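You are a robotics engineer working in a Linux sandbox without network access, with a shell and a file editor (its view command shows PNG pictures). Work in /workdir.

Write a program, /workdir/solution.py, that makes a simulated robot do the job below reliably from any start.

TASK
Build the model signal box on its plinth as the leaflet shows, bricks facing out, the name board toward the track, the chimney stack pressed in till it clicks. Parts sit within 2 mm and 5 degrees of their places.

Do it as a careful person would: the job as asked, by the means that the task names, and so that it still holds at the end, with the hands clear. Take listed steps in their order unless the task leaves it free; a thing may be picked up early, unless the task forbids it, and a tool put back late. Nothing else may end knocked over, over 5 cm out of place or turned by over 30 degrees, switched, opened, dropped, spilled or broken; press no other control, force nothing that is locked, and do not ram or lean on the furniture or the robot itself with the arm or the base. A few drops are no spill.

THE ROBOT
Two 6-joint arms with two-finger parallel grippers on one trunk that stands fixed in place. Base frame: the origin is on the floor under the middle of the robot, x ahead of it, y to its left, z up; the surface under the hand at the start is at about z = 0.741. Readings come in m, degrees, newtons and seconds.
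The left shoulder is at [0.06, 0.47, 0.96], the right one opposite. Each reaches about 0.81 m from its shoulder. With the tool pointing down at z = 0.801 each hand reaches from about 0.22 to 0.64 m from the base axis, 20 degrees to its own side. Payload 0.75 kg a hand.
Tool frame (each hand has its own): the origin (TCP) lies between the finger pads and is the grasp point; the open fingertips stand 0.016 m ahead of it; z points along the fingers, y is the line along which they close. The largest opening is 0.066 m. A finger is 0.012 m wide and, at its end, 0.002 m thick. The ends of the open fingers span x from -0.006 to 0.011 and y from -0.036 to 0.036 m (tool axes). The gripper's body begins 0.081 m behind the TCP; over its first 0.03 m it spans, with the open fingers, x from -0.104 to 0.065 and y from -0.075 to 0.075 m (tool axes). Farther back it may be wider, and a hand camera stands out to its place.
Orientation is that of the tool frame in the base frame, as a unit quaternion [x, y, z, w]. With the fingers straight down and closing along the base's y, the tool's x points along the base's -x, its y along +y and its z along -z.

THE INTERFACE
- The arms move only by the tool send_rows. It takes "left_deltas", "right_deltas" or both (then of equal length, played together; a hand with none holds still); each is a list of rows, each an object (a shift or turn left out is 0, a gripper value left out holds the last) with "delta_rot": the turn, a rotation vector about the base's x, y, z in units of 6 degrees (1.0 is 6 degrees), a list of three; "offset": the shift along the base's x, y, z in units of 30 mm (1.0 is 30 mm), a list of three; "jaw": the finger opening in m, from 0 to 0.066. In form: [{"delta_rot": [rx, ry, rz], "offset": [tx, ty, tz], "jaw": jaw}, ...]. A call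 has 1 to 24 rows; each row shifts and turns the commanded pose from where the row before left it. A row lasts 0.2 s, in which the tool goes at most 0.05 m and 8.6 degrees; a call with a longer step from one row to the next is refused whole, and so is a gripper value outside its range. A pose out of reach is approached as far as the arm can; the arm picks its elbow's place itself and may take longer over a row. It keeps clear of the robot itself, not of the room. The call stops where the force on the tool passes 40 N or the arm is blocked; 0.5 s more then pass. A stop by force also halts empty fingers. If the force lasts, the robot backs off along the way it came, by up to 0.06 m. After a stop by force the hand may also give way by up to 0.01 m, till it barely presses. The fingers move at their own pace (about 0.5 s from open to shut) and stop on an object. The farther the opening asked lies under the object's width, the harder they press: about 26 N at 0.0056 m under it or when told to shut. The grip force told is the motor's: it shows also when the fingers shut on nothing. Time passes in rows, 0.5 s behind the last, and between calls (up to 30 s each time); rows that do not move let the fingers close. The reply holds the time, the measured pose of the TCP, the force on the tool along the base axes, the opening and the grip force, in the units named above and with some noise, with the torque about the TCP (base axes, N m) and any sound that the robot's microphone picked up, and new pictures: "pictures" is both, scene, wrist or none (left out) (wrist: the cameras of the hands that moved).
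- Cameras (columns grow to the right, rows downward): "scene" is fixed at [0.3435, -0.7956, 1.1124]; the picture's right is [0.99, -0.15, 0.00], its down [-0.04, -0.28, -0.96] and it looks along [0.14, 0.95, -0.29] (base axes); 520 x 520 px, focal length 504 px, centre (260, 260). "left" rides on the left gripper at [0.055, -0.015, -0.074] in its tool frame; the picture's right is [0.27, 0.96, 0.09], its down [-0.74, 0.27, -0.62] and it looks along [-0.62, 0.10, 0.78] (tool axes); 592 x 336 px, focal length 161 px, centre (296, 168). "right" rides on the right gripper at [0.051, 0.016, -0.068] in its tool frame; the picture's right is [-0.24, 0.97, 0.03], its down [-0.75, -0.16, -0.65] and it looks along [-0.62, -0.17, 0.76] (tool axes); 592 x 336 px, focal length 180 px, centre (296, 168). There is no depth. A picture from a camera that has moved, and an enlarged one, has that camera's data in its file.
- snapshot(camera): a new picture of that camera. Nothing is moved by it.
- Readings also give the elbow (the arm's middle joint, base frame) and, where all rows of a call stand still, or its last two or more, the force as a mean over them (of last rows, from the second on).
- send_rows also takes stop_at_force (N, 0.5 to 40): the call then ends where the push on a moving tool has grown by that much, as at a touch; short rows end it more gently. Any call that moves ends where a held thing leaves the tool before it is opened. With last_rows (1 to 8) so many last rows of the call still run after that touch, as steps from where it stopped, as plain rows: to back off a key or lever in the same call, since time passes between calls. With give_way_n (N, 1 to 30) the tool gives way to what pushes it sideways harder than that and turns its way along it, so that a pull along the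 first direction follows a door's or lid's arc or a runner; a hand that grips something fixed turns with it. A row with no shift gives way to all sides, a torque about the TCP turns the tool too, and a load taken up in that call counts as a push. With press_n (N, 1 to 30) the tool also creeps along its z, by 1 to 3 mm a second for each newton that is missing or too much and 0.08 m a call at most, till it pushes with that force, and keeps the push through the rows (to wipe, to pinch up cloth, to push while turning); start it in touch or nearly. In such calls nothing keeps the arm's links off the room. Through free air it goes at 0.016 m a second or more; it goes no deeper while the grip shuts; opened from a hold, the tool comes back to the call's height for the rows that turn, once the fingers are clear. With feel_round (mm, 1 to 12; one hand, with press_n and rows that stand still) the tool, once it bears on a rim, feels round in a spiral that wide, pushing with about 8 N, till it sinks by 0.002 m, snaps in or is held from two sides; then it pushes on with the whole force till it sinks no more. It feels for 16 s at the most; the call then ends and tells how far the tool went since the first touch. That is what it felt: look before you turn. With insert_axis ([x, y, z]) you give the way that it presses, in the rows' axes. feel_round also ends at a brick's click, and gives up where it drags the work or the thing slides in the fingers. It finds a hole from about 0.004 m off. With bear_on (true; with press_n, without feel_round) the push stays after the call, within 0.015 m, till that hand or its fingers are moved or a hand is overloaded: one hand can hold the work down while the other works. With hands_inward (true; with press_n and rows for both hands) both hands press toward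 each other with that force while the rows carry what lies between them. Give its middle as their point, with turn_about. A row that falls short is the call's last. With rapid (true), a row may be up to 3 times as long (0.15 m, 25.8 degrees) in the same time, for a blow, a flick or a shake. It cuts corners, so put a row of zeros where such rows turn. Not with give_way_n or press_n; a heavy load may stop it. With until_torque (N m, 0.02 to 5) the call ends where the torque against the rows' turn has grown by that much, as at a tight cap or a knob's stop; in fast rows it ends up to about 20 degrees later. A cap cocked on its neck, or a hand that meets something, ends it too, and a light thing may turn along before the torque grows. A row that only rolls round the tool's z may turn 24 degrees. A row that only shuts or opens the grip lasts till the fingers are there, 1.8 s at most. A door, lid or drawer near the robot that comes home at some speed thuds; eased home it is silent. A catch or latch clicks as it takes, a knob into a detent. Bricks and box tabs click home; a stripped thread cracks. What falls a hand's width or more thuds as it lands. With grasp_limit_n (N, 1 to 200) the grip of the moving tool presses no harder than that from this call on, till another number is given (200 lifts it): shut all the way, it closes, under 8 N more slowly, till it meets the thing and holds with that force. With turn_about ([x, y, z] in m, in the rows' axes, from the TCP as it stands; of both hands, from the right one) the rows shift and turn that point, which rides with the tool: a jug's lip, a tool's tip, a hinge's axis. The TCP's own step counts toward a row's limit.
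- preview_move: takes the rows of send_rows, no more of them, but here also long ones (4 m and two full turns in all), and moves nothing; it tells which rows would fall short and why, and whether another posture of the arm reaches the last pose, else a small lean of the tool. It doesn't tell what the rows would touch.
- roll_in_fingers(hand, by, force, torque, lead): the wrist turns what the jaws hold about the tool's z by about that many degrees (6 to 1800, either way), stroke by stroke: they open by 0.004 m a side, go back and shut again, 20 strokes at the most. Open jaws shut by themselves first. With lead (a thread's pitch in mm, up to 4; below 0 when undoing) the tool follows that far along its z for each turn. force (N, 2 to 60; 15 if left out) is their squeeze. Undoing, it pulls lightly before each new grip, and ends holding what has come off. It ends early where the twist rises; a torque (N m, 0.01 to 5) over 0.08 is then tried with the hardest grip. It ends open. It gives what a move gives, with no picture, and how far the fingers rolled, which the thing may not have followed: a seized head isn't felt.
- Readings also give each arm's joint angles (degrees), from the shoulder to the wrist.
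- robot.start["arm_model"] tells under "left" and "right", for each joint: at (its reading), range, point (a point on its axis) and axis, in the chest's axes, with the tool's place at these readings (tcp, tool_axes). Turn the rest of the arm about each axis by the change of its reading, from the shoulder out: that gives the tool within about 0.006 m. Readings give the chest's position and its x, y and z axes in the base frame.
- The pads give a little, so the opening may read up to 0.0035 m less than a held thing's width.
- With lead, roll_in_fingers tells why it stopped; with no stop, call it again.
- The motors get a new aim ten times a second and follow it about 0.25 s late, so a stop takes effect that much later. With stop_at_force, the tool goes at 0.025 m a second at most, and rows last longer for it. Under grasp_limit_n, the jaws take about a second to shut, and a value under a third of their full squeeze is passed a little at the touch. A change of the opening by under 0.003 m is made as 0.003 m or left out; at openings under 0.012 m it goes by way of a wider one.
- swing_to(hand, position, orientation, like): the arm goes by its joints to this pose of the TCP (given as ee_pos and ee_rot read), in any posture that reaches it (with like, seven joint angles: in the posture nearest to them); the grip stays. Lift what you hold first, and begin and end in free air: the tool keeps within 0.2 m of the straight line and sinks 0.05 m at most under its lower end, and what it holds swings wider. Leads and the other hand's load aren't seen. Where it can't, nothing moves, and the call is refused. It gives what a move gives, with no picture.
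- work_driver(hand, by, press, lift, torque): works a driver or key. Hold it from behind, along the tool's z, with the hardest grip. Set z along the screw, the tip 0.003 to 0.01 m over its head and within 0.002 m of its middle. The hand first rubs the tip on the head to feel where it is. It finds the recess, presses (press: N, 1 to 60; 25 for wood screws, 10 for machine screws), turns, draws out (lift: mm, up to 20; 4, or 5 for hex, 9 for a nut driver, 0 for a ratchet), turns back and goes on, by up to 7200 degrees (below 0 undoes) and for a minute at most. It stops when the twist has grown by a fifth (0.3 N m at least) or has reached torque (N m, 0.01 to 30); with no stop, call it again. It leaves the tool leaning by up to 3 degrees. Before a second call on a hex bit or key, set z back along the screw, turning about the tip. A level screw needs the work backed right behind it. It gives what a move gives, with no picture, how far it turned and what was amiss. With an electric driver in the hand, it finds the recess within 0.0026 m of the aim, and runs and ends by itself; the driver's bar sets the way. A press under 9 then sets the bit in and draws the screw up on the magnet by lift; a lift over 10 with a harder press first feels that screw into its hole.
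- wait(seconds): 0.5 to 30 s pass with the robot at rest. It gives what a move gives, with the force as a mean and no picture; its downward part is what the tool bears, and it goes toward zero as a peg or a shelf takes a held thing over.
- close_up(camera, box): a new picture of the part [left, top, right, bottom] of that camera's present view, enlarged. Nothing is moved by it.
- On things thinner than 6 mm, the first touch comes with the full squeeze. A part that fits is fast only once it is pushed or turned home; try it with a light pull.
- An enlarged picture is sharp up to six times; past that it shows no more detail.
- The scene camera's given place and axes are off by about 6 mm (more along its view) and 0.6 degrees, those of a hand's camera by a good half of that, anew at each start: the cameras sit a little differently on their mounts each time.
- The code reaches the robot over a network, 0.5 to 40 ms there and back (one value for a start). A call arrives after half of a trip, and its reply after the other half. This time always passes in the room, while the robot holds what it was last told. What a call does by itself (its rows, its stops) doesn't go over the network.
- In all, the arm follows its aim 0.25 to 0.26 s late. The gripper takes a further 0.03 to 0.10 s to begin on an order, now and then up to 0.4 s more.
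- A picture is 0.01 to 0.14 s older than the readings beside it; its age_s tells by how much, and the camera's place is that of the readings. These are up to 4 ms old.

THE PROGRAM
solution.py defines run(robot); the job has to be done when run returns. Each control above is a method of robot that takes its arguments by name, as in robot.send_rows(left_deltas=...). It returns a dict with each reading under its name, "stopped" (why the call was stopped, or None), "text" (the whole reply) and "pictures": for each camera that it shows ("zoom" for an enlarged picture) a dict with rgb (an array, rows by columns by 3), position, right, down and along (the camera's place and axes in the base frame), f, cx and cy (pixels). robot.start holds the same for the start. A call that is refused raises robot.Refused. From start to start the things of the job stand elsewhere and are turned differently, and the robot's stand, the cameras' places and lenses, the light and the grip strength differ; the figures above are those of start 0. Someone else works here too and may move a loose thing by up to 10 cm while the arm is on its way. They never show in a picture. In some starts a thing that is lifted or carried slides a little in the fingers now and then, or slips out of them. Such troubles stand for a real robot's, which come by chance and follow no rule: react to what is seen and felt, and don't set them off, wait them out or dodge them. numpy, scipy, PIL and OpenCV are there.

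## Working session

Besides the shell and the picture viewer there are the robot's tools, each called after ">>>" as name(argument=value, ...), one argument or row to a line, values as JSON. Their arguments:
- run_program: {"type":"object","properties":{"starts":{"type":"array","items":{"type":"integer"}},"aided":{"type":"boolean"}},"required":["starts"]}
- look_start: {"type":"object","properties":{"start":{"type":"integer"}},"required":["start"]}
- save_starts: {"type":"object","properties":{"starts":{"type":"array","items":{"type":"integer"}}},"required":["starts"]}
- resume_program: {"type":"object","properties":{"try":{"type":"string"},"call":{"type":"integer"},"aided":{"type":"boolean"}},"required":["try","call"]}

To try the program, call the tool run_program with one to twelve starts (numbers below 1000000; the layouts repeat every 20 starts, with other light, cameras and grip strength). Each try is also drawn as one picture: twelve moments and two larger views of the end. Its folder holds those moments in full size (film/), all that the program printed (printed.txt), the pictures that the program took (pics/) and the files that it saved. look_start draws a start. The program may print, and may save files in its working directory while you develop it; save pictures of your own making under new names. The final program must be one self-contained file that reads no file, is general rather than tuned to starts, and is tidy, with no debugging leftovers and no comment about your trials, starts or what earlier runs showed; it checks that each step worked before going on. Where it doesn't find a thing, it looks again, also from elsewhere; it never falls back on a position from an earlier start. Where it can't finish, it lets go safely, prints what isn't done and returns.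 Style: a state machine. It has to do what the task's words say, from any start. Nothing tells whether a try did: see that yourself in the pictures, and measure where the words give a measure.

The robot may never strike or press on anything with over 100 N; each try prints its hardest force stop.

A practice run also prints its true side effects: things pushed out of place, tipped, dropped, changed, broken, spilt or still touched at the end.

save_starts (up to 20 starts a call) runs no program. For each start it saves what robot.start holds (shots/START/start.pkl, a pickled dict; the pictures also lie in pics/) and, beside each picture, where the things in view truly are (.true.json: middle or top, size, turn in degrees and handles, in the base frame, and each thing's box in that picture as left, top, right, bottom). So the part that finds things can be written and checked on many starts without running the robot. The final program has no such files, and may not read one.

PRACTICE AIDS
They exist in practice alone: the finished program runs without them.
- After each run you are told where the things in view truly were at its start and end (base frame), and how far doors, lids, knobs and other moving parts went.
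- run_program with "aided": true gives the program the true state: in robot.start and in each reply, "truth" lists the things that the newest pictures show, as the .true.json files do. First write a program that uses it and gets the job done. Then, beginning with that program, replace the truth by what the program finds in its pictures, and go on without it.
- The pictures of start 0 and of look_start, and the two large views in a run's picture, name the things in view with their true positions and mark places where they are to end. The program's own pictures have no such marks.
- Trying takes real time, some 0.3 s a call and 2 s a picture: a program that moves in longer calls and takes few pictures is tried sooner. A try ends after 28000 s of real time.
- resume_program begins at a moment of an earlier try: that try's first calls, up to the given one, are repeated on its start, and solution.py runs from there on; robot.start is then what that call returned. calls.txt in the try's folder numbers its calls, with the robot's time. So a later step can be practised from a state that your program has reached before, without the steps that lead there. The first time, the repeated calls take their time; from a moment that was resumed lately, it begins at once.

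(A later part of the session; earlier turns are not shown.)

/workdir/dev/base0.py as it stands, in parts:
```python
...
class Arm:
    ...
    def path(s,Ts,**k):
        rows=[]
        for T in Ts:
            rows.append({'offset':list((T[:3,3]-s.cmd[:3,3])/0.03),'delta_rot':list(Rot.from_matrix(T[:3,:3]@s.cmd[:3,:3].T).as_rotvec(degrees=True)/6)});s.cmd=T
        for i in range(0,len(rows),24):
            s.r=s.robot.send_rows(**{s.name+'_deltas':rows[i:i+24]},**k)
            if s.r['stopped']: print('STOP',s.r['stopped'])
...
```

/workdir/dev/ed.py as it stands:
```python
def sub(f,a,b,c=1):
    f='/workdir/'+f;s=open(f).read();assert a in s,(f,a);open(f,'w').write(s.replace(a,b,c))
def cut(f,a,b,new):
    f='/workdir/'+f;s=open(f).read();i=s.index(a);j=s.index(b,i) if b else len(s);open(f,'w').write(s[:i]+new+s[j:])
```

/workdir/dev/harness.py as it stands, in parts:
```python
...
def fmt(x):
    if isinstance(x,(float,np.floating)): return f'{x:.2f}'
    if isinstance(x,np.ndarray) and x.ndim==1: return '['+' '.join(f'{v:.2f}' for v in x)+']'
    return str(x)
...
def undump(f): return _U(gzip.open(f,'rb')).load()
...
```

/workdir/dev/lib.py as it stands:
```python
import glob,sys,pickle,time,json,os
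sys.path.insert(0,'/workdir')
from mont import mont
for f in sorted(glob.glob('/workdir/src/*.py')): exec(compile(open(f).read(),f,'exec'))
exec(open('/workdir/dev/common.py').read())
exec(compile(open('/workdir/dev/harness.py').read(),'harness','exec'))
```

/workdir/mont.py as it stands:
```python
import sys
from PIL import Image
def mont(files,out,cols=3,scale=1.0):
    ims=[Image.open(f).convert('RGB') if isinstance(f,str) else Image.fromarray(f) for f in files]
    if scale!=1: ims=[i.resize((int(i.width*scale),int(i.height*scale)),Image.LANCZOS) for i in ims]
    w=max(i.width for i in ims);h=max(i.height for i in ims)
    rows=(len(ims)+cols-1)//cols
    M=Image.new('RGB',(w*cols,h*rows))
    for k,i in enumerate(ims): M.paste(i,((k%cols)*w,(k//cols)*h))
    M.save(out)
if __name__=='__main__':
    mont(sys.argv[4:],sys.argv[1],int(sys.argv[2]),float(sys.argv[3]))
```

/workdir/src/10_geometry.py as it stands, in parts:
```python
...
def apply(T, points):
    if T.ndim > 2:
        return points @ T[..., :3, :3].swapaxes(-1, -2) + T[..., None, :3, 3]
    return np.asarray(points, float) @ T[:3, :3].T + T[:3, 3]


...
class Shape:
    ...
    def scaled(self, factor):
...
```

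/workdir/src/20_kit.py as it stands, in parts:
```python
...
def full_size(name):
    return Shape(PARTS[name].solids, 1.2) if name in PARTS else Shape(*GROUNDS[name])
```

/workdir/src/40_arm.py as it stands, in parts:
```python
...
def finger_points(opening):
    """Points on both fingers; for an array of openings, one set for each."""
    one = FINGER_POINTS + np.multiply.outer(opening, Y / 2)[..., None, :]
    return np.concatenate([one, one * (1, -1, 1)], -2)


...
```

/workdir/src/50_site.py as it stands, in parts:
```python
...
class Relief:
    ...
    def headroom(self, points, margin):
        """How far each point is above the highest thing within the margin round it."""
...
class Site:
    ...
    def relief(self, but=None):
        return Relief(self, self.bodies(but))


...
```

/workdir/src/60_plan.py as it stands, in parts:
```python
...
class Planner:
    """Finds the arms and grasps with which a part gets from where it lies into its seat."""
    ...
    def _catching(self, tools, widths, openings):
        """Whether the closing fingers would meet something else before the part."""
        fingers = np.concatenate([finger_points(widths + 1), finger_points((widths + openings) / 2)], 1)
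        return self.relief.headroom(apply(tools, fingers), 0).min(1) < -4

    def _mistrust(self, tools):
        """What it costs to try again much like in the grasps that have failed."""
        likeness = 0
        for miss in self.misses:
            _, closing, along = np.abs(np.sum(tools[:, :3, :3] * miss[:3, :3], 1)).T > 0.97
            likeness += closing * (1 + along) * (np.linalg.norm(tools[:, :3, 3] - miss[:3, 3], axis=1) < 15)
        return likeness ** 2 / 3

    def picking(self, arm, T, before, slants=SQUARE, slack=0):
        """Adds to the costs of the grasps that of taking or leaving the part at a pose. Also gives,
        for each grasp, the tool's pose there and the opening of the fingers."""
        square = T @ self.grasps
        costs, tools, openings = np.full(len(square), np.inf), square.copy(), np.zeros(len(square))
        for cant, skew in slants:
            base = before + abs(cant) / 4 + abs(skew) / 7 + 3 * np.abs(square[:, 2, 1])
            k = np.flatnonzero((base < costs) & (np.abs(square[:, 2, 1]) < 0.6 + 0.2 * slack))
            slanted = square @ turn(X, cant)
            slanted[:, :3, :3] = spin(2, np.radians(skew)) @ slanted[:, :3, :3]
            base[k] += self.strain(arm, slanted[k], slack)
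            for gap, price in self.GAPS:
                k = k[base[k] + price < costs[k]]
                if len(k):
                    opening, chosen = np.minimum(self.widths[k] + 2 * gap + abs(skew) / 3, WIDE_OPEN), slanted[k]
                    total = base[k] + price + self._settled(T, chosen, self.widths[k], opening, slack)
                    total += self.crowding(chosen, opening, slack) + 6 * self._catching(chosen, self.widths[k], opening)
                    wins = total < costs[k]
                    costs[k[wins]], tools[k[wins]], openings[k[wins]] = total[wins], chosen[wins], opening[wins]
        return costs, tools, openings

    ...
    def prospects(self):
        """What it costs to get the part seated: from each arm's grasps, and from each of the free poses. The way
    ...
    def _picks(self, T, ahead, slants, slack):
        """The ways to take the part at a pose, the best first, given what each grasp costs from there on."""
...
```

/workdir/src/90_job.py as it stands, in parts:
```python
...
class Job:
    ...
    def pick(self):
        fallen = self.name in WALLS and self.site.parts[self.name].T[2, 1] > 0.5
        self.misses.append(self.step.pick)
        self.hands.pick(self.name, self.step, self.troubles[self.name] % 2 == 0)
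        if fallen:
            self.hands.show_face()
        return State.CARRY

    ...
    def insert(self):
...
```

```bash
cd /workdir && cat src/72_search.py src/80_hands.py
```

```text
# ---------------------------------------------------------------------------------------------
# Finding the parts
# ---------------------------------------------------------------------------------------------

@dataclasses.dataclass
class Match:
    """A pose in which the pictures may show a part, and how well they do."""

    quality: float
    name: str
    T: np.ndarray
    views: list

    def __lt__(self, other):
        return self.quality < other.quality


def jitters(centre, size):
    """Many small motions round a point, of up to some times `size` millimetres; the first is none."""
    draws = np.random.default_rng(0).normal(size=(700, 6)) * np.linspace(0, size, 700)[:, None]
    motions = np.tile(STILL, (len(draws), 1, 1))
    motions[:, :3, :3], motions[:, :3, 3] = Rotation.from_rotvec(draws[:, 3:] * 0.07).as_matrix(), draws[:, :3]
    return shift(centre) @ motions @ shift(-centre)


class Search:
    """Looks for loose parts in what some views show besides the bodies that are known."""

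    CELL, LEVELS = 3, (2.0, 8.0, 18.0, 36.0)
    LEANS = [turn(axis, degrees) for axis in (X, Y) for degrees in (-55, -28, 28, 55)]
    ANY_LEANS = [STILL, *LEANS, *(turn(unit(axis), degrees) for axis in (X + Y, X - Y) for degrees in (-42, 42))]

    def __init__(self, site, views, known):
        self.site, self.views, self.known = site, views, known
        grounds = [site.board, *site.building]
        for view in views:
            view.mask([body for body in known if body not in grounds], grounds)

    def _on_ground(self, points):
        """The points of the table, the board, the plinth or the highest storey that lie under these."""
        site, heights = self.site, self.site.T[2, 3] + self.site.board.shape.low[2]
        decks = [(site.parts[name], site.shapes[name].high[2]) for name in site.storeys[-1:]]
        for body, top in ((site.board, 0), (site.plinth, GROUND * site.scale), *decks):
            heights = np.where(body.spans(points), body.T[2, 3] + top, heights)
        return points * (1, 1, 0) + np.multiply.outer(heights, Z)

    def _stances(self, name, yaws, leans=(STILL,)):
        """The poses in which a part touches the ground with its middle over the origin."""
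        shape = self.site.shapes[name]
        for (k, rest), lean, yaw in itertools.product(enumerate(resting_turns(name)), leans, yaws):
            if k or yaw < 360 / PARTS[name].folds:
                T = turn(Z, yaw) @ lean @ rest @ shift(-shape.middle)
                yield shift(-Z * apply(T, shape.corners)[:, 2].min()) @ T

    def _likeness(self, shape, points):
        """How much each point has the shape's colours from all sides, from 0 to 1."""
        materials = np.flatnonzero(np.bincount(shape.materials) > 0.08 * len(shape.materials))
        total, weight = 0, 0.6
        for view in self.views:
            small, share = view.reduced(2), 0.3 if view.camera == 'scene' else 1
            evidence = np.max([small.evidence(2 * k + side) for k in materials for side in (0, 1)], 0)
            values = sample(np.dstack([np.clip(evidence + 0.6, 0, 1) * small.free, small.free]), small.project(points))
            total, weight = total + share * values[..., 0], weight + share * values[..., 1]
        return (total / weight) ** 2

    def spots(self, name, count):
        """The places where something of about the part's colours and outline stands."""
        def cells(xs, ys):
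            return np.stack(np.meshgrid(np.arange(*xs, self.CELL), np.arange(*ys, self.CELL), self.LEVELS), -1)

        shape = self.site.shapes[name]
        area = cells((-450, 450), (-210, 280))
        points = self._on_ground(apply(self.site.T, area)) + area * Z
        likeness, rating = self._likeness(shape, points), -1
        half = (shape.radius // self.CELL + 3) * self.CELL
        near = cells((-half, half + 1), (-half, half + 1))
        for T in self._stances(name, range(0, 360, 10 if shape.radius > 45 else 20)):
            inside = Body(shape, T).distance(near.reshape(-1, 3)).reshape(near.shape[:3]) < 1.5
            hull = ConvexHull(apply(T, shape.corners)).equations
            around = np.abs((near @ hull[:, :3].T + hull[:, 3]).max(-1) - 7) < 3
            kernel = inside / inside.sum() - around / around.sum()
            layers = [cv2.filter2D(likeness[..., k], -1, kernel[..., k]) for k in range(len(self.LEVELS))]
            rating = np.maximum(rating, sum(layers))
        places, spots = points[:, :, 1], []
        for _ in range(count):
            spots.append(places[np.unravel_index(rating.argmax(), rating.shape)])
            rating[np.linalg.norm(places - spots[-1], axis=-1) < 10 + shape.radius / 3] = -1
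        return spots

    def _views_of(self, point):
        """The views that show a point best; of the scene camera, only one."""
        def plainness(view):
            pixel = view.project(point)
            return view.sees(point[None], view.blockers)[0] - np.abs(pixel / view.size - 0.5).max()

        ranked = sorted((view for view in self.views if view.frames(point)), key=plainness, reverse=True)
        best = [view for view in ranked if view.camera != 'scene'][:4]
        best += [view for view in ranked if view.camera == 'scene'][:1]
        for view in set(self.views) - set(best):
            view.forget()
        return best

    def _guesses(self, name, spot, leans):
        """Scores and poses of a part that rests on the ground near a spot, the best first."""
        shape, views, found = self.site.shapes[name], self._views_of(spot), []
        step = 1.5 + shape.radius / 25
        motions = grid(shift(spot), 7 + shape.radius / 10, step, (-10, 0, 10))
        motions[:, 2, 3] += self._on_ground(apply(motions, spot[None])[:, 0])[:, 2]
        central = motions[len(motions) // 2]
        for stance in self._stances(name, range(0, 360, 30), leans):
            T = shift((*spot[:2], 0)) @ stance
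            scores = sweep(views, [Body(shape, central @ T)], motions @ inv(central), step, self.known)
            found.append((scores.max(), motions[scores.argmax()] @ T))
        return sorted(found, key=lambda guess: -guess[0])

    def _openness(self, body, views):
        """The share of a body that the best of the views would show. Nothing lies under the robot's beam."""
        def area(view, others):
            return facets(view, body, others, 200, False)[2].sum()

        shares = [area(view, (*view.blockers, *self.known)) / (area(view, ()) + 1e-3) for view in views]
        return 0 if BEAM.spans(body.middle - X * 4) else max(shares, default=0)

    def _polish(self, name, T):
        """The best match near a pose, in which the part may also lean."""
        body = Body(self.site.shapes[name], T)
        views = self._views_of(body.middle)
        for size in (3, 3, 2, 1.3, 0.8):
            body = body.moved(scan(views, [body], [STILL], jitters(body.middle, size), 1 + size / 2, self.known)[0][1])
        freedoms = [Freedom([body], shift(body.middle), (1, 1, 1, 4, 4, 4)), *unsteady(views)]
        fit = Fit(views, [body], self.known, freedoms, (4, 3, 2, 2))
        body, views = body.moved(fit.motion), [view.moved(fit.motion_of(view)) for view in views]
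        score = sweep(views, [body], STILL[None], 1.2, self.known, (1, 1))[0]
        doubt = 2 * max(0.65 - self._openness(body, views), 0)
        return Match(score + fit.share * min(len(views) / 2, 1) - doubt, name, body.T, views)

    def _right_way_round(self, match, names):
        """Tells by the colours which way round the part lies, and which of the parts with that outline it is."""
        def colours(option):
            body = Body(self.site.shapes[option[0]], option[1])
            return sweep(match.views, [body], STILL[None], 0.8, self.known, (1, 0))[0] + 0.02 * body.T[2, 2]

        middle = self.site.shapes[match.name].middle * Z
        poses = [match.T, *(match.T @ about(middle, turn(axis, 180)) for axis in (X, Y, Z))]
        name, T = max(itertools.product(names, poses), key=colours)
        return match if T is match.T and name == match.name else self._polish(name, T)

    def match(self, name, spots, twins, leans=(STILL,), hunches=()):
        """The best match near any of the spots, or of the poses given as hunches. It may turn out to be one
        of the part's twins."""
        guesses = [guess for spot in spots for guess in self._guesses(name, spot, leans)[:2 + len(leans)]]
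        poses = [T for _, T in sorted(guesses, key=lambda guess: -guess[0])[:4 + len(leans)]]
        return self._right_way_round(max(self._polish(name, T) for T in (*hunches, *poses)), [name, *twins])


# ---------------------------------------------------------------------------------------------
# Handling the parts
# ---------------------------------------------------------------------------------------------

class Hands:
    """Picks parts up, measures them in the fingers and puts them down."""

    LIGHT_GRIP = 4    # newtons

    def __init__(self, rig, finder):
        self.rig, self.site, self.cameras, self.finder = rig, rig.site, rig.cameras, finder

    def _approach(self, arm, body, orientation):
        """Brings the arm's camera near a body, with the tool turned like that."""
        relief = self.site.relief()
        for distance in range(int(110 + body.shape.radius), 400, 15):
            tool = arm.sight_pose(body.middle, orientation, distance)
            if self.rig.room_at(arm, tool, relief):
                return self.rig.travel(arm, tool)
        self.rig.travel(arm, shift(Z * 70) @ orientation)

    @staticmethod
    def _lower(arm, tool, heights):
        """Comes down to these heights above a pose, learning the arm's lag at each."""
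        for height in heights:
            goal = shift(Z * height) @ tool
            arm.follow([goal], pace=max(apart(arm.tool, goal) / 6, 1.5), learn=min(height / 20, 0.6))
            trace('lower', height, tw(inv(shift(goal[:3, 3])) @ arm.tool @ inv(pose(goal[:3, :3]))), arm.lift)

    @staticmethod
    def rise(arm):
        start = arm.tool
        arm.follow([shift(Z * 25) @ start], pace=4, rest=0)
        arm.follow([shift(Z * 70) @ start], pace=10)

    @staticmethod
    def _close(plan, grip):
        """Shuts the fingers on a part at that pose among them and tells whether they have it; if not, they open."""
        plan.arm.grip(0)
        trace('closed', plan.arm.opening, plan.width)
        widest = plan.width + 3.5 + angle(squaring(STILL, grip), STILL) / 2
        if min(0.8 * plan.width, plan.width - 2.2) < plan.arm.opening < widest:
            return True
        plan.arm.grip(plan.opening)
        return False

    def pick(self, name, plan, wary):
        """Takes the part. If wary, it gives up at the least doubt that the part is still in its place. A standing
        wall is righted and drawn out of its rack with a light grip, so as not to jolt the board; for a lying
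        one, the fingers go down till they touch the ground."""
        arm, body = plan.arm, self.site.parts[name]
        taking, standing = inv(body.T) @ plan.pick, name in WALLS and body.T[2, 2] > 0.99

        def goal():
            righting = about(apply(body.T, Z * 4), inv(facing(0, body.T[:3, 2]))) if standing else STILL
            return righting @ body.T @ taking

        self._approach(arm, body, goal())
        arm.grip(WIDE_OPEN)
        first = self.cameras.close_on(arm.name, body.surroundings(10))
        if not self.finder.refine(name, [first], 8) and wary:
            raise Trouble(f'the {name} is no longer where it was')
        if self.site.relief(but=name).headroom(apply(goal(), finger_points(WIDE_OPEN)), 8).min() < -22:
            arm.grip(plan.opening)
        self.rig.travel(arm, shift(Z * 45) @ goal())
        self._lower(arm, goal(), (28,))
        if not self.finder.refine(name, [first, self.cameras.close_on(arm.name, body.surroundings(6))], 2) and wary:
            raise Trouble(f'the {name} is no longer where it was')
        arm.grip(plan.opening)
        self._lower(arm, goal(), (16, 6, -2 if name in WALLS and not standing else 0))
        arm.grip(0, self.LIGHT_GRIP)
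        trace('light', arm.opening, arm.reply[arm.name + '_gripper_force'])
        grip = inv(arm.tool) @ goal() @ inv(taking)
        if standing:
            arm.follow([shift(Z * 14) @ arm.tool], pace=2)
        if not self._close(plan, grip):
            self.rise(arm)
            raise Trouble(f'the fingers did not close on the {name}')
        self.rig.load = Load(arm, name, body.shape, arm.opening + 1, grip, plan.pinched)
        del self.site.parts[name]
        self.rise(arm)
        self.measure_aloft()
        trace('grip vs plan', tw(self.rig.load.grip @ taking), 'askew', angle(squaring(STILL, self.rig.load.grip), STILL), arm.reply[arm.name + '_gripper_force'])
        if arm.opening > np.ptp(apply(self.rig.load.grip, body.shape.points)[:, 1]) + 0.7:
            self.set_down(body.T)
            raise Trouble(f'the fingers caught something else with the {name}')

    def _measure(self, views, spread, doubt):
        """Corrects the pose of the part in the fingers, in which it may have slid and turned. Tells whether
        the views show that clearly."""
        load = self.rig.load
        if not load.held:
            raise Trouble(f'the {load.name} has slipped out of the fingers')
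        body, pinch = load.centred, load.arm.tool @ shift(-Z * 4) @ turn(X, -90)
        if load.askew:
            starts = [start @ squaring(load.arm.tool, body.T, share) for share in np.linspace(0, 1, 5)
                      for start in grid(pinch, 0, 1, range(-16, 17, 8))]
            body = body.moved(scan(views, [body], starts, grid(pinch, 5, 1, (-3, 0, 3), (-1.5, 0, 1.5)), 1.2)[0][1])
        terms = views, [body], self.site.bodies(), [Freedom([body], pinch, spread), *unsteady(views[1:], doubt)]
        fit = best_fit(nudges(pinch, spread[0]), *terms)
        for enough, reach, turns in ((0.8, 6, range(-8, 9, 8)), (0.65, 16, range(-88, 89, 8))):
            if fit.share < enough:
                found = scan(views, [body], grid(pinch, 0, 1, turns), grid(pinch, reach, 1, (-3, 0, 3)), 1.2)
                fit = best_fit([fit.motion, *(motion for _, motion in found[:3])], *terms)
        trace('measure', fit.share, np.array([fit.share_of(v) for v in views]), sweep(views, [body.moved(fit.motion)], STILL[None], 1.2, self.site.bodies())[0], fit.x[0] * [1, 1, 1, 57, 57, 57])
        show('held', [v.moved(fit.motion_of(v)) for v in views], [body.moved(fit.motion), *self.site.building])
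        if fit.share > 0.52:
            load.grip = inv(load.arm.tool) @ fit.motion @ body.T
        return fit.share > 0.52

    def measure_aloft(self):
        load = self.rig.load
        self._measure([self.cameras.close_on(camera, load.body.surroundings(8)) for camera in (load.arm.name, 'scene')],
                      (2, 2, 1.5, 3, 3, 5), 1.5)

    def show_face(self):
        """Shows the outer face of the held wall to the other hand's camera, which tells its top from its foot."""
        rig, load = self.rig, self.rig.load
        spot, relief = self.site.board.middle + Z * 180, self.site.relief()
        frontal = facing(spot, spot - rig.other(load.arm).shoulder - Z * 150)
        tilts = sorted(itertools.product(range(-60, 61, 15), repeat=2), key=np.linalg.norm)
        for (a, b), roll in itertools.product(tilts, range(0, 360, 20)):
            shown = frontal @ turn(X, a) @ turn(Y, b) @ turn(Z, roll) @ turn(X, 90)
            tool = load.tool_for(shown @ shift(-load.shape.middle))
            if load.arm.leeway(tool) > 10 and rig.aloft(load.arm, tool, relief):
                rig.travel(load.arm, tool)
                break
        self.measure_aloft()
        rig.post_watcher(load.arm, load.body.surroundings(0), -load.body.T[:3, 1])
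        views, qualities = [self.cameras.close_on(rig.onlookers[-1], load.body.surroundings(8))], []
        flips = STILL, about(load.shape.middle * Z, turn(Y, 180))
        for body in (Body(load.shape, load.body.T @ flip) for flip in flips):
            fit = best_fit(nudges(body.T, 2), views, [body], [], [Freedom([body], shift(body.middle), np.full(6, 1.5))])
            qualities.append(fit.share + sweep(views, [body.moved(fit.motion)], STILL[None], 0.8, blend=(1, 1))[0])
        load.grip = load.grip @ flips[np.argmax(qualities)]
        trace('face', np.array(qualities), load.body.T[:3, 1] @ unit(load.body.middle - views[0].eye), np.degrees(load.arm.q))
        show('face', views, [load.body])

    def measure_at_seat(self):
        """Finds anew where the building stands and how the held part lies against it."""
        load = self.rig.load
        seat = Body(load.shape, self.site.seat(load.name))
        points = np.r_[load.body.surroundings(4), seat.surroundings(25 - seat.shape.radius / 3)]
        views = self.finder.views_at_seat(load.arm, points)
        self.finder.track(views, [load.body])
        if not self._measure(views, (1.5, 1.5, 0.7, 2, 1, 3), 0.25):
            raise Trouble(f'it is not clear how the {load.name} lies in the fingers')

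    def release(self, T, gap):
        """Lets go of the part, which should come to rest at that pose."""
        load = self.rig.load
        load.arm.grip(load.arm.opening + 1 + gap)
        self.rig.load = None
        self.finder.note(load.name, T)
        self.rise(load.arm)
        load.arm.grip(WIDE_OPEN)

    def set_down(self, T):
        load = self.rig.load
        self.rig.travel(load.arm, shift(Z * 45) @ load.tool_for(T))
        self._lower(load.arm, load.tool_for(T), (25,))
        self.measure_aloft()
        self._lower(load.arm, shift(-Z * 0.7) @ load.tool_for(T), (14, 6, 0))
        self.release(T, 8)

    def hand_over(self, meeting):
        rig, load, plan = self.rig, self.rig.load, meeting.taker
        giver, taker, taking = load.arm, plan.arm, inv(meeting.T) @ plan.pick
        rig.travel(giver, load.tool_for(meeting.T))
        self.measure_aloft()
        rig.cross(taker, load.body.T @ taking @ shift(-Z * 110))
        for short in (60, 35):
            taker.follow([load.body.T @ taking @ shift(-Z * short)], pace=6, learn=0.5)
        body = load.body
        view = self.cameras.close_on(taker.name, body.surroundings(10))
        freedom = Freedom([body], shift(body.middle), np.repeat((2, 0.3), 3))
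        fit = best_fit(nudges(body.T, 2), [view], [body], [], [freedom])
        show('meeting', [view], [body.moved(fit.motion)])
        trace('meeting', fit.share, fit.x[0])
        if fit.share > 0.55:
            taker.bias = inv(fit.motion)
        taker.grip(plan.opening)
        for short in (22, 12, 0):
            taker.follow([body.T @ taking @ shift(-Z * short)], pace=2, learn=short / 50)
            trace('reach', tw(inv(body.T @ taking) @ taker.tool))
        leaving, grip = taker, inv(taker.tool) @ body.T
        if self._close(plan, grip):
            rig.load, leaving = Load(taker, load.name, load.shape, taker.opening + 1, grip, plan.pinched), giver
            giver.grip(load.width + 14)
        leaving.follow(between(leaving.tool, leaving.tool @ shift(-Z * 110), 4), pace=8)
        leaving.grip(WIDE_OPEN)
        rig.park(leaving)
        if leaving is taker:
            raise Trouble(f'the other hand did not get hold of the {load.name}')
        self.measure_aloft()

    def press(self, name, hardest, wary):
        """Pushes straight down on the top of a part with the shut fingers, harder and harder, till it clicks.
        If wary, it gives up at the least doubt that the part stands there. Gives the arm that did it."""
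        body = self.site.parts[name]
        top = apply(body.T, Z * body.shape.high[2])
        arm, tool = Planner(self.site, self.rig.arms.values(), name).touch(top)
        touching = inv(shift(top)) @ tool
        self.rig.travel(arm, shift(Z * 40) @ tool)
        self.rig.post_watcher(arm, top[None])
        self._lower(arm, tool, (24,))
        if not self.finder.seated(name, arm, PARTS[name].depth, 11) and wary:
            raise Trouble(f'the {name} does not stand in its socket')
        arm.grip(0)
        tool = shift(apply(body.T, Z * body.shape.high[2])) @ touching
        for _ in range(4):
            self._lower(arm, tool, (14, 8, 4, -1.5))
            if np.linalg.norm((arm.tool - tool)[:2, 3]) < 1.6:
                arm.bear_down(hardest)
                break
            arm.follow([shift(Z * 22) @ arm.tool], pace=4)
        self.rise(arm)
        arm.grip(WIDE_OPEN)
        return arm


class Insertion:
    """Feeds the held part into its seat: tilted, one corner first, and only then upright.
    All poses here are in the seat's axes."""

    def __init__(self, hands, way):
        self.hands, self.site, self.load, self.way = hands, hands.site, hands.rig.load, way
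        self.name, self.arm, self.part = self.load.name, self.load.arm, PARTS[self.load.name]
        self.rim = self.part.depth * self.site.scale
        self.foot = np.array([(1, 1, 0), (1, -1, 0), (-1, 1, 0), (-1, -1, 0)]) \
            * (*np.multiply(way.corner, self.part.foot), 0) * self.site.scale
        self.onward = np.multiply(way.corner, np.sign(self.part.inset))

    @property
    def now(self):
        return inv(self.site.seat(self.name)) @ self.load.body.T @ inv(self.way.fold)

    @property
    def depths(self):
        """How far each corner of the foot is under the rim; the first is the one that leads."""
        return self.rim - apply(self.now, self.foot)[:, 2]

    @property
    def to_go(self):
        """How far the leading corner still is from the seat's corner, in x and y."""
        return (self.foot[0] - apply(self.now, self.foot[0]))[:2] * self.onward

    def _entry(self, height):
        return entry_pose(self.part, self.site.scale, self.way.corner, height)

    def _tool_for(self, T):
        return self.load.tool_for(self.site.seat(self.name) @ T @ self.way.fold)

    def _go(self, *poses, pace=1.0, learn=0.0):
        self.arm.follow([self._tool_for(T) for T in poses], pace, learn=learn)
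        tell(self, 'go', poses[-1])

    def _look(self):
        self.hands.measure_at_seat()
        tell(self, 'SEEN')

    def hover(self):
        self.hands.rig.travel(self.arm, self._tool_for(self._entry(32)))
        self.hands.rig.post_watcher(self.arm, apply(self.site.seat(self.name), self.foot + Z * (self.rim + 8)))

    def attempt(self):
        """Tells whether the part clicked, or got deep enough to be let go; if not, it is lifted out again."""
        clicks = self.arm.clicks
        self._go(self._entry(18), pace=3, learn=0.7)
        self._go(self._entry(11), pace=2, learn=0.4)
        self._look()
        if self._land() and self._slide_in() and self._sink() or self.arm.clicks > clicks:
            return True
        self._go(shift(Z * (max(self.depths.max(), 0) + 8)) @ self.now, self._entry(26), pace=2)
        return False

    def _astray(self):
        return self.depths[0] < 0.6 and (self.to_go < -0.3).any()

    def _land(self):
        for height in (7, 4.5, 2.5):
            self._go(self._entry(height), learn=0.25)
        for height in (-1.2, -2, -2.8):
            if self.depths[0] < 0.8 and not (height < -1.5 and self._astray()):
                self._go(self._entry(height))
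        return not self._astray() and (self.to_go < np.abs(self.part.inset) * 1.5 + 1.4).all()

    def _slide_in(self):
        """Nudges the leading corner into the seat's, bearing down lightly, till the whole foot drops in.
        In a direction in which the foot is already caught, the push stays light."""
        for _ in range(3):
            beyond = np.full(2, 0.4)
            for _ in range(4):
                if self.depths.min() > 1 or self._astray():
                    break
                aside = (np.abs(self.part.inset) + beyond) * self.onward
                self._go(shift((*aside, 0)) @ self._entry(-max(self.depths[0], 0) - 1.8), pace=0.5)
                beyond += 0.3 + 0.5 * np.clip(self.to_go, -0.4, 1)
                beyond = np.minimum(beyond, np.where(self.depths[[2, 1]] > 1.5, 1.5, 3))
            self._look()
            if self.depths.min() > 0.6 or self._astray():
                break
        return self.depths.min() > 0.1

    def _sink(self):
        """Rights the part and lowers it. Where it sticks, the push is eased and its pose measured anew."""
        shortfall, stalls = self.way.shortfall, 0
        while stalls < 3:
            upright, before = angle(self.now, STILL) < 2, self.now[2, 3]
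            while True:
                stride = 7 if upright and self.depths.min() > 3 else 4
                goal = max(self.now[2, 3] - stride, shortfall - 0.5)
                self._go(shift(Z * goal), pace=1.5)
                if not upright or goal < shortfall or self.now[2, 3] > goal + 3:
                    break
            self._look()
            if self.depths.min() < 0 or np.abs(self.to_go).max() > 2.7:
                break
            if self.now[2, 3] < min(shortfall + 3, self.rim - 2) and angle(self.now, STILL) < 4:
                return True
            stalls += self.now[2, 3] > before - 1
        return False
```

```bash
cd /workdir && cat dev/t56.py && cat src/20_kit.py | sed -n 1,200p
```

```text
from lib import *
job,_=undump(sys.argv[1]);site=job.site;n=job.name
site.board.shape=full_size('board').scaled(site.scale)
T=site.parts[n].T;M=[]
for i in range(int(sys.argv[2])):
    P=Planner(site,job.rig.arms.values(),n,M);t=time.time()
    s=P.plan(T);print(n,s.arm.name,*map(fmt,(s.cost,s.width,s.opening,np.degrees(np.arccos(-s.pick[2,2])),(inv(T)@s.pick)[:3,3],time.time()-t)));M.append(s.pick)


# ---------------------------------------------------------------------------------------------
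# The kit at its full size. Each part has x along the track, y away from it and z up from its foot.
# ---------------------------------------------------------------------------------------------

BOX_X, BOX_Y, GROUND = -22, 13, 14     # middle of the building and top of the plinth
PIT = ((32.2, 78.8), (4.7, 21.3))
STOVE_SOCKET, DESK_SOCKET = ((-38.8, -25.2), (2.2, 15.8)), ((3.7, 24.3), (3.2, 15.8))
LEVER_SOCKET = ((-29.3, 17.3), (-15.8, -3.2))
CHIMNEY_SOCKET = ((-38.25, -25.75), (3.75, 16.25))

# Redness, blueness and brightness of each material against the board's wood, then their spreads.
TONES = {
    'wood': (0, 0, 0, .03, .05, .17), 'table': (-.1, .21, -.08, .03, .04, .17),
    'rack': (.08, .03, -.5, .05, .06, .25), 'ballast': (-.1, .21, -.3, .04, .05, .2),
    'stone': (-.08, .16, -.05, .04, .05, .25), 'concrete': (-.09, .16, .08, .03, .04, .2),
    'grass': (-.4, -.2, -.46, .07, .08, .2), 'sleeper': (-.02, .17, -.65, .06, .05, .25),
    'steel': (-.1, .2, 0, .05, .06, .35), 'brick': (.22, .12, -.32, .13, .08, .26),
    'buff': (.06, .13, -.1, .04, .05, .2), 'plaster': (-.15, .33, .52, .03, .04, .17),
    'green': (-.38, 0, -.6, .16, .09, .25), 'deck': (.1, -.1, -.2, .05, .08, .2),
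    'iron': (-.11, .26, -.92, .06, .08, .25), 'cream': (-.09, .11, .2, .04, .05, .27),
    'sign': (.3, .2, -.45, .2, .1, .3), 'slate': (-.2, .34, -.6, .04, .05, .2),
    'ridge': (.23, .17, -.39, .1, .08, .2), 'lead': (-.18, .33, -.15, .04, .06, .22),
    'tread': (.11, -.06, -.5, .09, .09, .38), 'walnut': (.11, .07, -.48, .08, .08, .23),
    'drawer': (.14, -.08, -.33, .06, .09, .26), 'paper': (-.11, .21, .35, .03, .03, .13),
    'pot': (.25, .03, -.35, .09, .11, .22), 'stack': (.24, .15, -.35, .15, .08, .24),
    'yellow': (.03, -.4, -.1, .08, .35, .3), 'red': (.45, .25, -.45, .33, .2, .3),
    'blue': (-.3, .65, -.45, .22, .28, .3), 'shade': (-.08, .1, -1, .12, .1, .35),
    'finger': (-.14, .3, -.85, .06, .08, .4),
}
MATERIALS = list(TONES)
WOOD, TABLE, SLEEPER = map(MATERIALS.index, ('wood', 'table', 'sleeper'))
# Each material has two looks: lit from above, and darker and warmer on a side or in shadow.
LOOK_TONES = np.array([np.add(tone[:3], side) for tone in TONES.values() for side in (0, (.05, -.11, -.55))])
LOOK_SPREADS = np.array([np.multiply(tone[3:], side) for tone in TONES.values() for side in (1, 1.3)])


def mirrored(span):
    return (-span[1], -span[0]), span


def rack_solids():
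    return [box((x - half, x + half), np.add(y, rail), (0, 8.7), 'rack') for rail in mirrored((2, 8.9))
            for x, y, half in ((-195, -32, 18), (-275, -32, 18), (-235, 48, 47), (-235, 118, 47))]


def plinth_solids():
    solids = [box(95, 57, (0, 8), 'stone'), *holed((-95, 95), (-57, 57), (8, GROUND), [PIT], 'ballast'),
              box(95, (42, 57), (GROUND, GROUND + 0.2), 'grass'),
              box((-63, 19), (-3, 29), (GROUND, GROUND + 0.1), 'concrete')]
    pier = (((41, 44.8), (12, 15.85)), ((41, 44.8), (20.15, 24)), ((44.8, 53), (15.85, 24)),
            ((49.15, 53), (12, 15.85)))
    solids += [box(np.add(BOX_X, x), np.add(BOX_Y, y), (GROUND, 62), 'brick')
               for xs, ys in pier for x in mirrored(xs) for y in mirrored(ys)]
    solids += [box((x - 1.55, x + 1.6), (-53, -23), (GROUND, 14.6), 'sleeper', True)
               for x in -93 + 8.25 * np.arange(23)]
    return solids + [box(95, (y - 0.6, y + 0.6), (14.6, 16.3), 'steel', True) for y in (-46.75, -29.25)]


def window(x, z, half):
    panes = [box(np.add(x, xs), (-2, -1.9), np.add(z, zs), 'iron')
             for xs in mirrored((0.5, half - 0.9)) for zs in mirrored((0.5, half + 1))]
    stones = [box((x - half - 1.5, x + half + 1.5), (-2.7, -1.7), zs, 'stone', True)
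              for zs in ((z - half - 4.5, z - half - 2.4), (z + half + 2, z + half + 5.4))]
    return [box((x - half, x + half), (-1.9, -1.7), (z - half - 2.4, z + half + 2), 'cream'),
            *panes, *stones]


def wall_solids(half, material, *fittings):
    return [box(half, 1.7, (0, 47.7), material), box(half - 4, (1.7, 1.8), (0, 47.7), 'plaster'), *fittings]


def floor_solids():
    sockets = [STOVE_SOCKET, DESK_SOCKET, LEVER_SOCKET]
    return [box(40.5, 15.5, (0, 6), 'shade'), box(53, 24, (6, 10), 'green'),
            *holed((-48.7, 48.7), (-19.7, 19.7), (10, 16), sockets, 'deck'),
            *(box(*socket, (10, 10.1), 'iron') for socket in sockets)]


def cabin_solids():
    solids = []
    for zs, material in (((0, 18), 'cream'), ((18, 20), 'green'), ((43, 50), 'cream')):
        solids += holed((-52, 52), (-23, 23), zs, [((-49, 49), (-20, 20))], material)
    for ys in mirrored((20, 23.02)):
        solids += [box((x - 1.4, x + 1.4), ys, (0, 49.8), 'green') for x in (-30, -10, 10, 30)]
    for xs in mirrored((49, 52.02)):
        solids += [box(xs, ys, (0, 49.8), 'green') for ys in (1.5, *mirrored((20, 23.02)))]
    return solids + [box(32, (-24, -23), (6, 16), 'sign', True), box((52, 52.4), 8, (2, 42), 'green', True)]


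def roof_solids():
    slopes = [(x, y, 10) for x in (-57, 57) for y in (-28, 28)] + [(-32, 0, 26), (32, 0, 26)]
    return [box(48, 19, (0, 6), 'shade'), box(57, 28, (6, 10), 'green'), Solid(slopes, 'slate'),
            box(33, 1.5, (25.2, 27.8), 'ridge'),
            *holed((-41.5, -22.5), (0.5, 19.5), (12, 33), [CHIMNEY_SOCKET], 'lead')]


def stair_solids():
    outline = ((-23, 6), (23, 6), (23, 10), (-13, 58), (-23, 58))
    solids = [box(23, 8, (0, 6), 'stone'), box((-23, -12), 6.5, (56.5, 58), 'tread')]
    solids += [Solid([(x, y, z) for x, z in outline for y in ys], 'green') for ys in mirrored((6.5, 8))]
    flight = ((22, 6), (22.9, 10), (-12.2, 56.8), (-17, 56.8))
    return solids + [Solid([(x, y, z) for x, z in flight for y in (-6.5, 6.5)], 'tread')]


def lever_solids():
    solids = [box(23, 6, (0, 17), 'iron')]
    colours = 'yellow red red blue iron blue red yellow'.split()
    for x, colour in zip(np.linspace(-19, 19, 8), colours):
        solids += [box((x - 1, x + 1), 1.2, (17, 30), colour),
                   box((x - 0.7, x + 0.7), 0.7, (30, 35), 'steel')]
    return solids


def desk_solids():
    drawers = [box(8, ys, (z, z + 4.2), 'drawer') for ys in mirrored((6, 6.2)) for z in (9, 14, 19)]
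    return [box(10, 6, (0, 25), 'walnut'), box(6, 4, (25, 25.3), 'paper'), *drawers]


def stove_solids():
    return [box(6.5, 6.5, (0, 7), 'iron'), drum(6.25, (7, 25), 'iron'), drum(2, (25, 40), 'iron')]


def chimney_solids():
    shaft = [(x * h, y * h, z) for x in (-1, 1) for y in (-1, 1) for h, z in ((5, 0), (6, 1), (6, 22.5))]
    return [Solid(shaft, 'stack'), box(7, 7, (22.5, 25), 'stone'), drum(2.6, (25, 33), 'pot')]


@dataclasses.dataclass(frozen=True)
class Part:
    """How a part looks, where it goes and how it can be handled."""

    solids: list
    parent: str          # what it is seated in
    seat: np.ndarray     # its pose there
    depth: float         # how far it slides in
    foot: tuple          # half the length and width of what slides in
    grips: tuple         # closing axis, width and places at which it can be pinched
    rests: tuple         # the directions of the sides on which it can lie, but for its foot
    folds: int = 1       # it looks the same after this fraction of a turn
    early: float = 3     # how far short of its seat it may be let go
    release: float = 5   # and by how much the fingers then open
    inset: tuple = (2.2, 2.2)    # how far inside the seat's corner its lowest corner first dips in
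    tilt: tuple = (8, 8)         # the slopes of its foot at that moment, in degrees
    skew: float = 0              # and by how many degrees its far end is turned away from that corner's side
    corners: tuple = ((1, 1), (1, -1), (-1, 1), (-1, -1))
    slant: float = 0             # how far it keeps off along x for each millimetre above its seat

    @property
    def like_turns(self):
        return [turn(Z, 360 * k / self.folds) for k in range(self.folds)]


def wall(half, x, y, yaw, *looks):
    grips = [(Y, 3.4, [(a * half, 0, z) for a in (0, -0.25, 0.25) for z in (37, 42)]),
             (Z, 47.7, [(a * half, 0, 23.85) for a in (-0.6, 0.6)])]
    if 2 * half < 50:
        grips.append((X, 2 * half, [(0, 0, 23.85)]))
    return Part(wall_solids(half, *looks), 'plinth', shift((BOX_X + x, BOX_Y + y, GROUND)) @ turn(Z, yaw), 48,
                (half, 1.7), tuple(grips), (Y, -Y), early=18, inset=(1.3, 1.3), tilt=(90 / half, 9), skew=16 / half)


PARTS = {
    'flue wall': wall(44.3, 0, 18, 180, 'buff', box((26, 42), (-6, -1.7), (12, 47.7), 'buff')),
    'two-window wall': wall(44.3, 0, -18, 0, 'brick', *window(-20, 25.5, 8), *window(20, 25.5, 8)),
    'one-window wall': wall(15.3, 47, 0, 90, 'buff', *window(0, 29.5, 6)),
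    'door wall': wall(15.3, -47, 0, -90, 'brick', box(8, (-2, -1.7), (0, 38), 'green'),
                      box(10, (-3.2, -1.7), (38, 43.1), 'stone', True)),
    'floor': Part(floor_solids(), 'plinth', shift((BOX_X, BOX_Y, 56)), 6, (40.5, 15.5),
                  ((Y, 48, [(0, 0, 8), (-15, 0, 8), (15, 0, 8)]),), (Z,), tilt=(1.8, 4)),
    'stairs': Part(stair_solids(), 'plinth', shift((55.5, 13, 8)), 6, (23, 8),
                   ((Y, 16, [(-11, 0, 32), (-14, 0, 44), (-2, 0, 22)]), (X, 46, [(0, 0, 6)])), (Y, -Y, -X),
                   inset=(1.8, 2), tilt=(4, 7), corners=((1, 1), (1, -1)), slant=0.3),
    'desk': Part(desk_solids(), 'floor', shift((14, 9.5, 10)), 6, (10, 6),
                 ((Y, 12, [(0, 0, 17)]), (X, 20, [(0, 0, 17)])), (Y, X, Z), folds=2, tilt=(5, 8)),
    'stove': Part(stove_solids(), 'floor', shift((-32, 9, 10)), 6, (6.5, 6.5),
                  ((Y, 12.5, [(0, 0, 18)]), (X, 12.5, [(0, 0, 18)])), (Y,), folds=4),
    'lever frame': Part(lever_solids(), 'floor', shift((-6, -9.5, 10)), 6, (23, 6),
                        ((Y, 12, [(0, 0, 13), (-6, 0, 13), (8, 0, 13)]), (X, 46, [(0, 0, 13)])), (Y, -Y),
                        tilt=(2.5, 8)),
    'cabin': Part(cabin_solids(), 'floor', shift((0, 0, 10)), 6, (49, 20),
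                  ((Y, 46, [(0, 0, 43), (-20, 0, 43), (20, 0, 43)]),
                   (X, 3, [(-50.5, 0, 44), (50.5, 0, 44)])),
                  (Y, -Y, Z), inset=(-2.2, -1.8), tilt=(1.5, 3.5), corners=((1, 1), (-1, 1))),
    'roof': Part(roof_solids(), 'cabin', shift((0, 0, 44)), 6, (48, 19),
                 ((Y, 56, [(0, 0, 8), (-15, 0, 8), (15, 0, 8)]), (Y, 38, [(-12, 0, 2), (12, 0, 2)])),
                 (Z + Y / 2, Z - Y / 2), inset=(1.5, 1.5), tilt=(1.5, 3.5)),
    'chimney': Part(chimney_solids(), 'roof', shift((-32, 10, 26.7)), 6.3, (6, 6),
                    ((Y, 12, [(0, 0, 17)]), (X, 12, [(0, 0, 17)])), (Y,), folds=4, release=24, inset=(1.8, 1.8)),
}
WALLS = [name for name in PARTS if name.endswith('wall')]
GROUNDS = {'table': ([box(420, (-170, 240), (-12, -11), 'table')], 12),
           'board': ([box(320, (-102, 188), (-11, 0), 'wood'), *rack_solids()], 8),
           'plinth': (plinth_solids(), 3)}


@functools.cache
def full_size(name):
    return Shape(PARTS[name].solids, 1.2) if name in PARTS else Shape(*GROUNDS[name])
```

```bash
cd /workdir/dev && export OMP_NUM_THREADS=1 && cat > t57.py <<'E'
from lib import *
job,_=undump(sys.argv[1]);site=job.site;n=job.name
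site.board.shape=full_size('board').scaled(site.scale)
T=site.parts[n].T
print(np.round(inv(site.board.T)@T,2), site.scale)
P=Planner(site,job.rig.arms.values(),n,[])
t=time.time()
plans=P._picks(T,P.prospects[0],P.ASKEW,0)
print(len(plans),time.time()-t)
import collections
best={}
for p in plans:
    k=(p.arm.name,round(p.width))
    best.setdefault(k,[]).append(p)
for k,ps in best.items():
    for p in ps[:3]:
        f=np.concatenate([finger_points(np.array([p.width+1])),finger_points(np.array([(p.width+p.opening)/2]))],1)
        h=P.relief.headroom(apply(p.pick[None],f),0).min()
        print(k,len(ps),fmt(p.cost),fmt(p.opening),'head',fmt(h),fmt((inv(T)@p.pick)[:3,3]),fmt(np.degrees(np.arccos(-p.pick[2,2]))))
plans=P._picks(T,dict.fromkeys(P.arms,P.costs),P.ASKEW,0)
best={}
for p in plans:
    k=(p.arm.name,round(p.width))
    best.setdefault(k,[]).append(p)
for k,ps in best.items():
    for p in ps[:3]:
        f=np.concatenate([finger_points(np.array([p.width+1])),finger_points(np.array([(p.width+p.opening)/2]))],1)
        h=P.relief.headroom(apply(p.pick[None],f),0).min()
        print('raw',k,len(ps),fmt(p.cost),fmt(p.opening),'head',fmt(h),fmt((inv(T)@p.pick)[:3,3]),fmt(np.degrees(np.arccos(-p.pick[2,2]))))
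E
python t57.py ../runs/036_start57/k0596_INSPECT.pkl; grep -n "=====\|closed\|light\|TROUBLE" ../runs/036_start57/trace.txt | tail -40 | cut -c1-170
```

```text
[[   1.      0.02    0.02 -268.89]
 [   0.01    0.13   -0.99    0.48]
 [  -0.02    0.99    0.13    8.22]
 [   0.      0.      0.      1.  ]] 0.971763257934681
106 33.78465485572815
('left', 30) 37 14.22 53.74 head 0.24 [0.00 -2.00 23.18] 7.71
('left', 30) 37 14.82 53.74 head 0.24 [0.00 -2.00 23.18] 7.71
('left', 30) 37 15.41 53.74 head 0.80 [0.00 -1.93 23.69] 22.62
('left', 46) 69 22.55 66.00 head 5.06 [-8.92 -2.00 23.18] 7.71
('left', 46) 69 22.55 66.00 head 5.06 [-8.92 -2.00 23.18] 7.71
('left', 46) 69 22.67 66.00 head 4.62 [8.92 -2.00 23.18] 7.71
raw ('left', 30) 62 2.30 53.74 head 0.24 [0.00 -2.00 23.18] 7.71
raw ('left', 30) 62 2.45 53.74 head 0.51 [0.00 -1.98 23.44] 15.14
raw ('left', 30) 62 2.50 53.74 head -1.99 [0.00 -3.97 22.65] 1.41
raw ('left', 46) 102 2.31 66.00 head 3.08 [-8.92 -4.00 23.18] 7.71
raw ('left', 46) 102 2.32 66.00 head 3.08 [-8.92 -4.00 23.18] 7.71
raw ('left', 46) 102 2.34 66.00 head 2.70 [-8.40 -3.97 23.18] 9.70
366:#603 ===== door wall left 13.85 lean 6.49 cant 0.36 [0.00 -4.00 23.18]
374:#614 light 35.40 3.40
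375:#615 closed 35.00 29.74
376:#618 TROUBLE the fingers did not close on the door wall
392:#639 ===== door wall left 13.85 lean 6.57 cant 0.31 [0.00 -4.00 23.18]
400:#650 light 35.40 3.30
401:#651 closed 35.00 29.74
402:#654 TROUBLE the fingers did not close on the door wall
418:#675 ===== door wall left 13.85 lean 6.61 cant 0.35 [0.00 -4.00 23.18]
426:#686 light 35.40 3.30
427:#687 closed 35.00 29.74
428:#690 TROUBLE the fingers did not close on the door wall
444:#711 ===== door wall left 13.85 lean 6.51 cant 0.32 [0.00 -4.00 23.18]
452:#722 light 35.40 3.00
453:#723 closed 35.00 29.74
454:#726 TROUBLE the fingers did not close on the door wall
470:#747 ===== door wall left 13.85 lean 6.47 cant 0.37 [0.00 -4.00 23.18]
478:#758 light 35.40 6.10
479:#759 closed 35.00 29.74
480:#762 TROUBLE the fingers did not close on the door wall
496:#783 ===== door wall left 13.85 lean 6.53 cant 0.32 [-0.00 -4.00 23.18]
504:#794 light 35.40 3.30
505:#795 closed 35.00 29.74
506:#798 TROUBLE the fingers did not close on the door wall
522:#819 ===== door wall left 13.87 lean 6.51 cant 0.33 [0.00 -4.00 23.18]
530:#830 light 35.40 5.60
531:#831 closed 35.00 29.74
532:#834 TROUBLE the fingers did not close on the door wall
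548:#855 ===== door wall left 13.87 lean 6.36 cant 0.39 [-0.00 -4.00 23.18]
556:#866 light 35.40 3.30
557:#867 closed 35.00 29.74
558:#870 TROUBLE the fingers did not close on the door wall
574:#891 ===== door wall left 13.85 lean 6.57 cant 0.34 [0.00 -4.00 23.18]
582:#902 light 35.40 3.20
583:#903 closed 35.00 29.74
584:#906 TROUBLE the fingers did not close on the door wall
600:#927 ===== door wall left 13.85 lean 6.53 cant 0.33 [-0.00 -4.00 23.18]
608:#938 light 35.40 2.70
609:#939 closed 35.00 29.74
610:#942 TROUBLE the fingers did not close on the door wall
```

```bash
cd /workdir && export OMP_NUM_THREADS=1 && python - <<'E'
import sys
sys.path.insert(0,'/workdir/dev')
from ed import *
sub('src/60_plan.py','''        """Whether the closing fingers would meet something else before the part."""
        fingers = np.concatenate([finger_points(widths + 1), finger_points((widths + openings) / 2)], 1)
        return self.relief.headroom(apply(tools, fingers), 0).min(1) < -4
''','''        """What it costs that the closing fingers would, or might, meet something else before the part."""
        first, *later = (self.relief.headroom(apply(tools, finger_points(opening)), 0).min(1)
                         for opening in np.linspace(openings, widths + 1, 3))
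        return 6 * (np.minimum(*later) < -4) + 3 * (np.minimum(*later) < np.minimum(first - 2, 3))
''')
sub('src/60_plan.py',"+ 6 * self._catching(chosen","+ self._catching(chosen")
sub('src/60_plan.py',"axis=1) < 15)","axis=1) < 9)")
sub('src/20_kit.py',"[(0, 0, 23.85)]))","[(0, 0, z) for z in (23.85, 35, 12.7)]))")
E
cd dev; python t57.py ../runs/036_start57/k0596_INSPECT.pkl; python t56.py ../runs/036_start57/k0596_INSPECT.pkl 5
```

```text
[[   1.      0.02    0.02 -268.89]
 [   0.01    0.13   -0.99    0.48]
 [  -0.02    0.99    0.13    8.22]
 [   0.      0.      0.      1.  ]] 0.971763257934681
179 20.124664068222046
('left', 46) 69 18.64 66.00 head 5.06 [-8.92 -2.00 23.18] 7.71
('left', 46) 69 18.72 66.00 head 4.62 [8.92 -2.00 23.18] 7.71
('left', 46) 69 18.89 66.00 head 4.44 [-9.18 -1.98 23.18] 11.69
('left', 30) 110 20.54 53.74 head 6.25 [0.00 -2.00 12.34] 7.71
('left', 30) 110 20.69 53.74 head 6.89 [0.00 -1.98 12.08] 1.41
('left', 30) 110 20.80 37.74 head 0.75 [0.00 -2.00 34.01] 7.71
raw ('left', 30) 185 2.19 53.74 head 4.89 [0.00 -3.97 11.82] 1.41
raw ('left', 30) 185 2.22 53.74 head 4.27 [0.00 -4.00 12.34] 7.71
raw ('left', 30) 185 2.35 53.74 head 4.89 [0.00 -3.97 11.82] 1.41
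raw ('left', 46) 102 2.31 66.00 head 3.08 [-8.92 -4.00 23.18] 7.71
raw ('left', 46) 102 2.32 66.00 head 3.08 [-8.92 -4.00 23.18] 7.71
raw ('left', 46) 102 2.34 66.00 head 2.70 [-8.40 -3.97 23.18] 9.70
door wall left 13.75 29.74 53.74 7.55 [0.00 -3.86 11.31] 31.21
door wall left 14.48 29.74 53.74 7.71 [0.00 -4.00 12.34] 35.91
door wall left 18.64 46.35 66.00 7.71 [-8.92 -2.00 23.18] 37.86
door wall left 17.61 29.74 53.74 22.62 [0.00 -1.93 12.86] 30.97
door wall left 16.12 29.74 37.74 1.41 [-0.06 -1.61 22.97] 32.52
```

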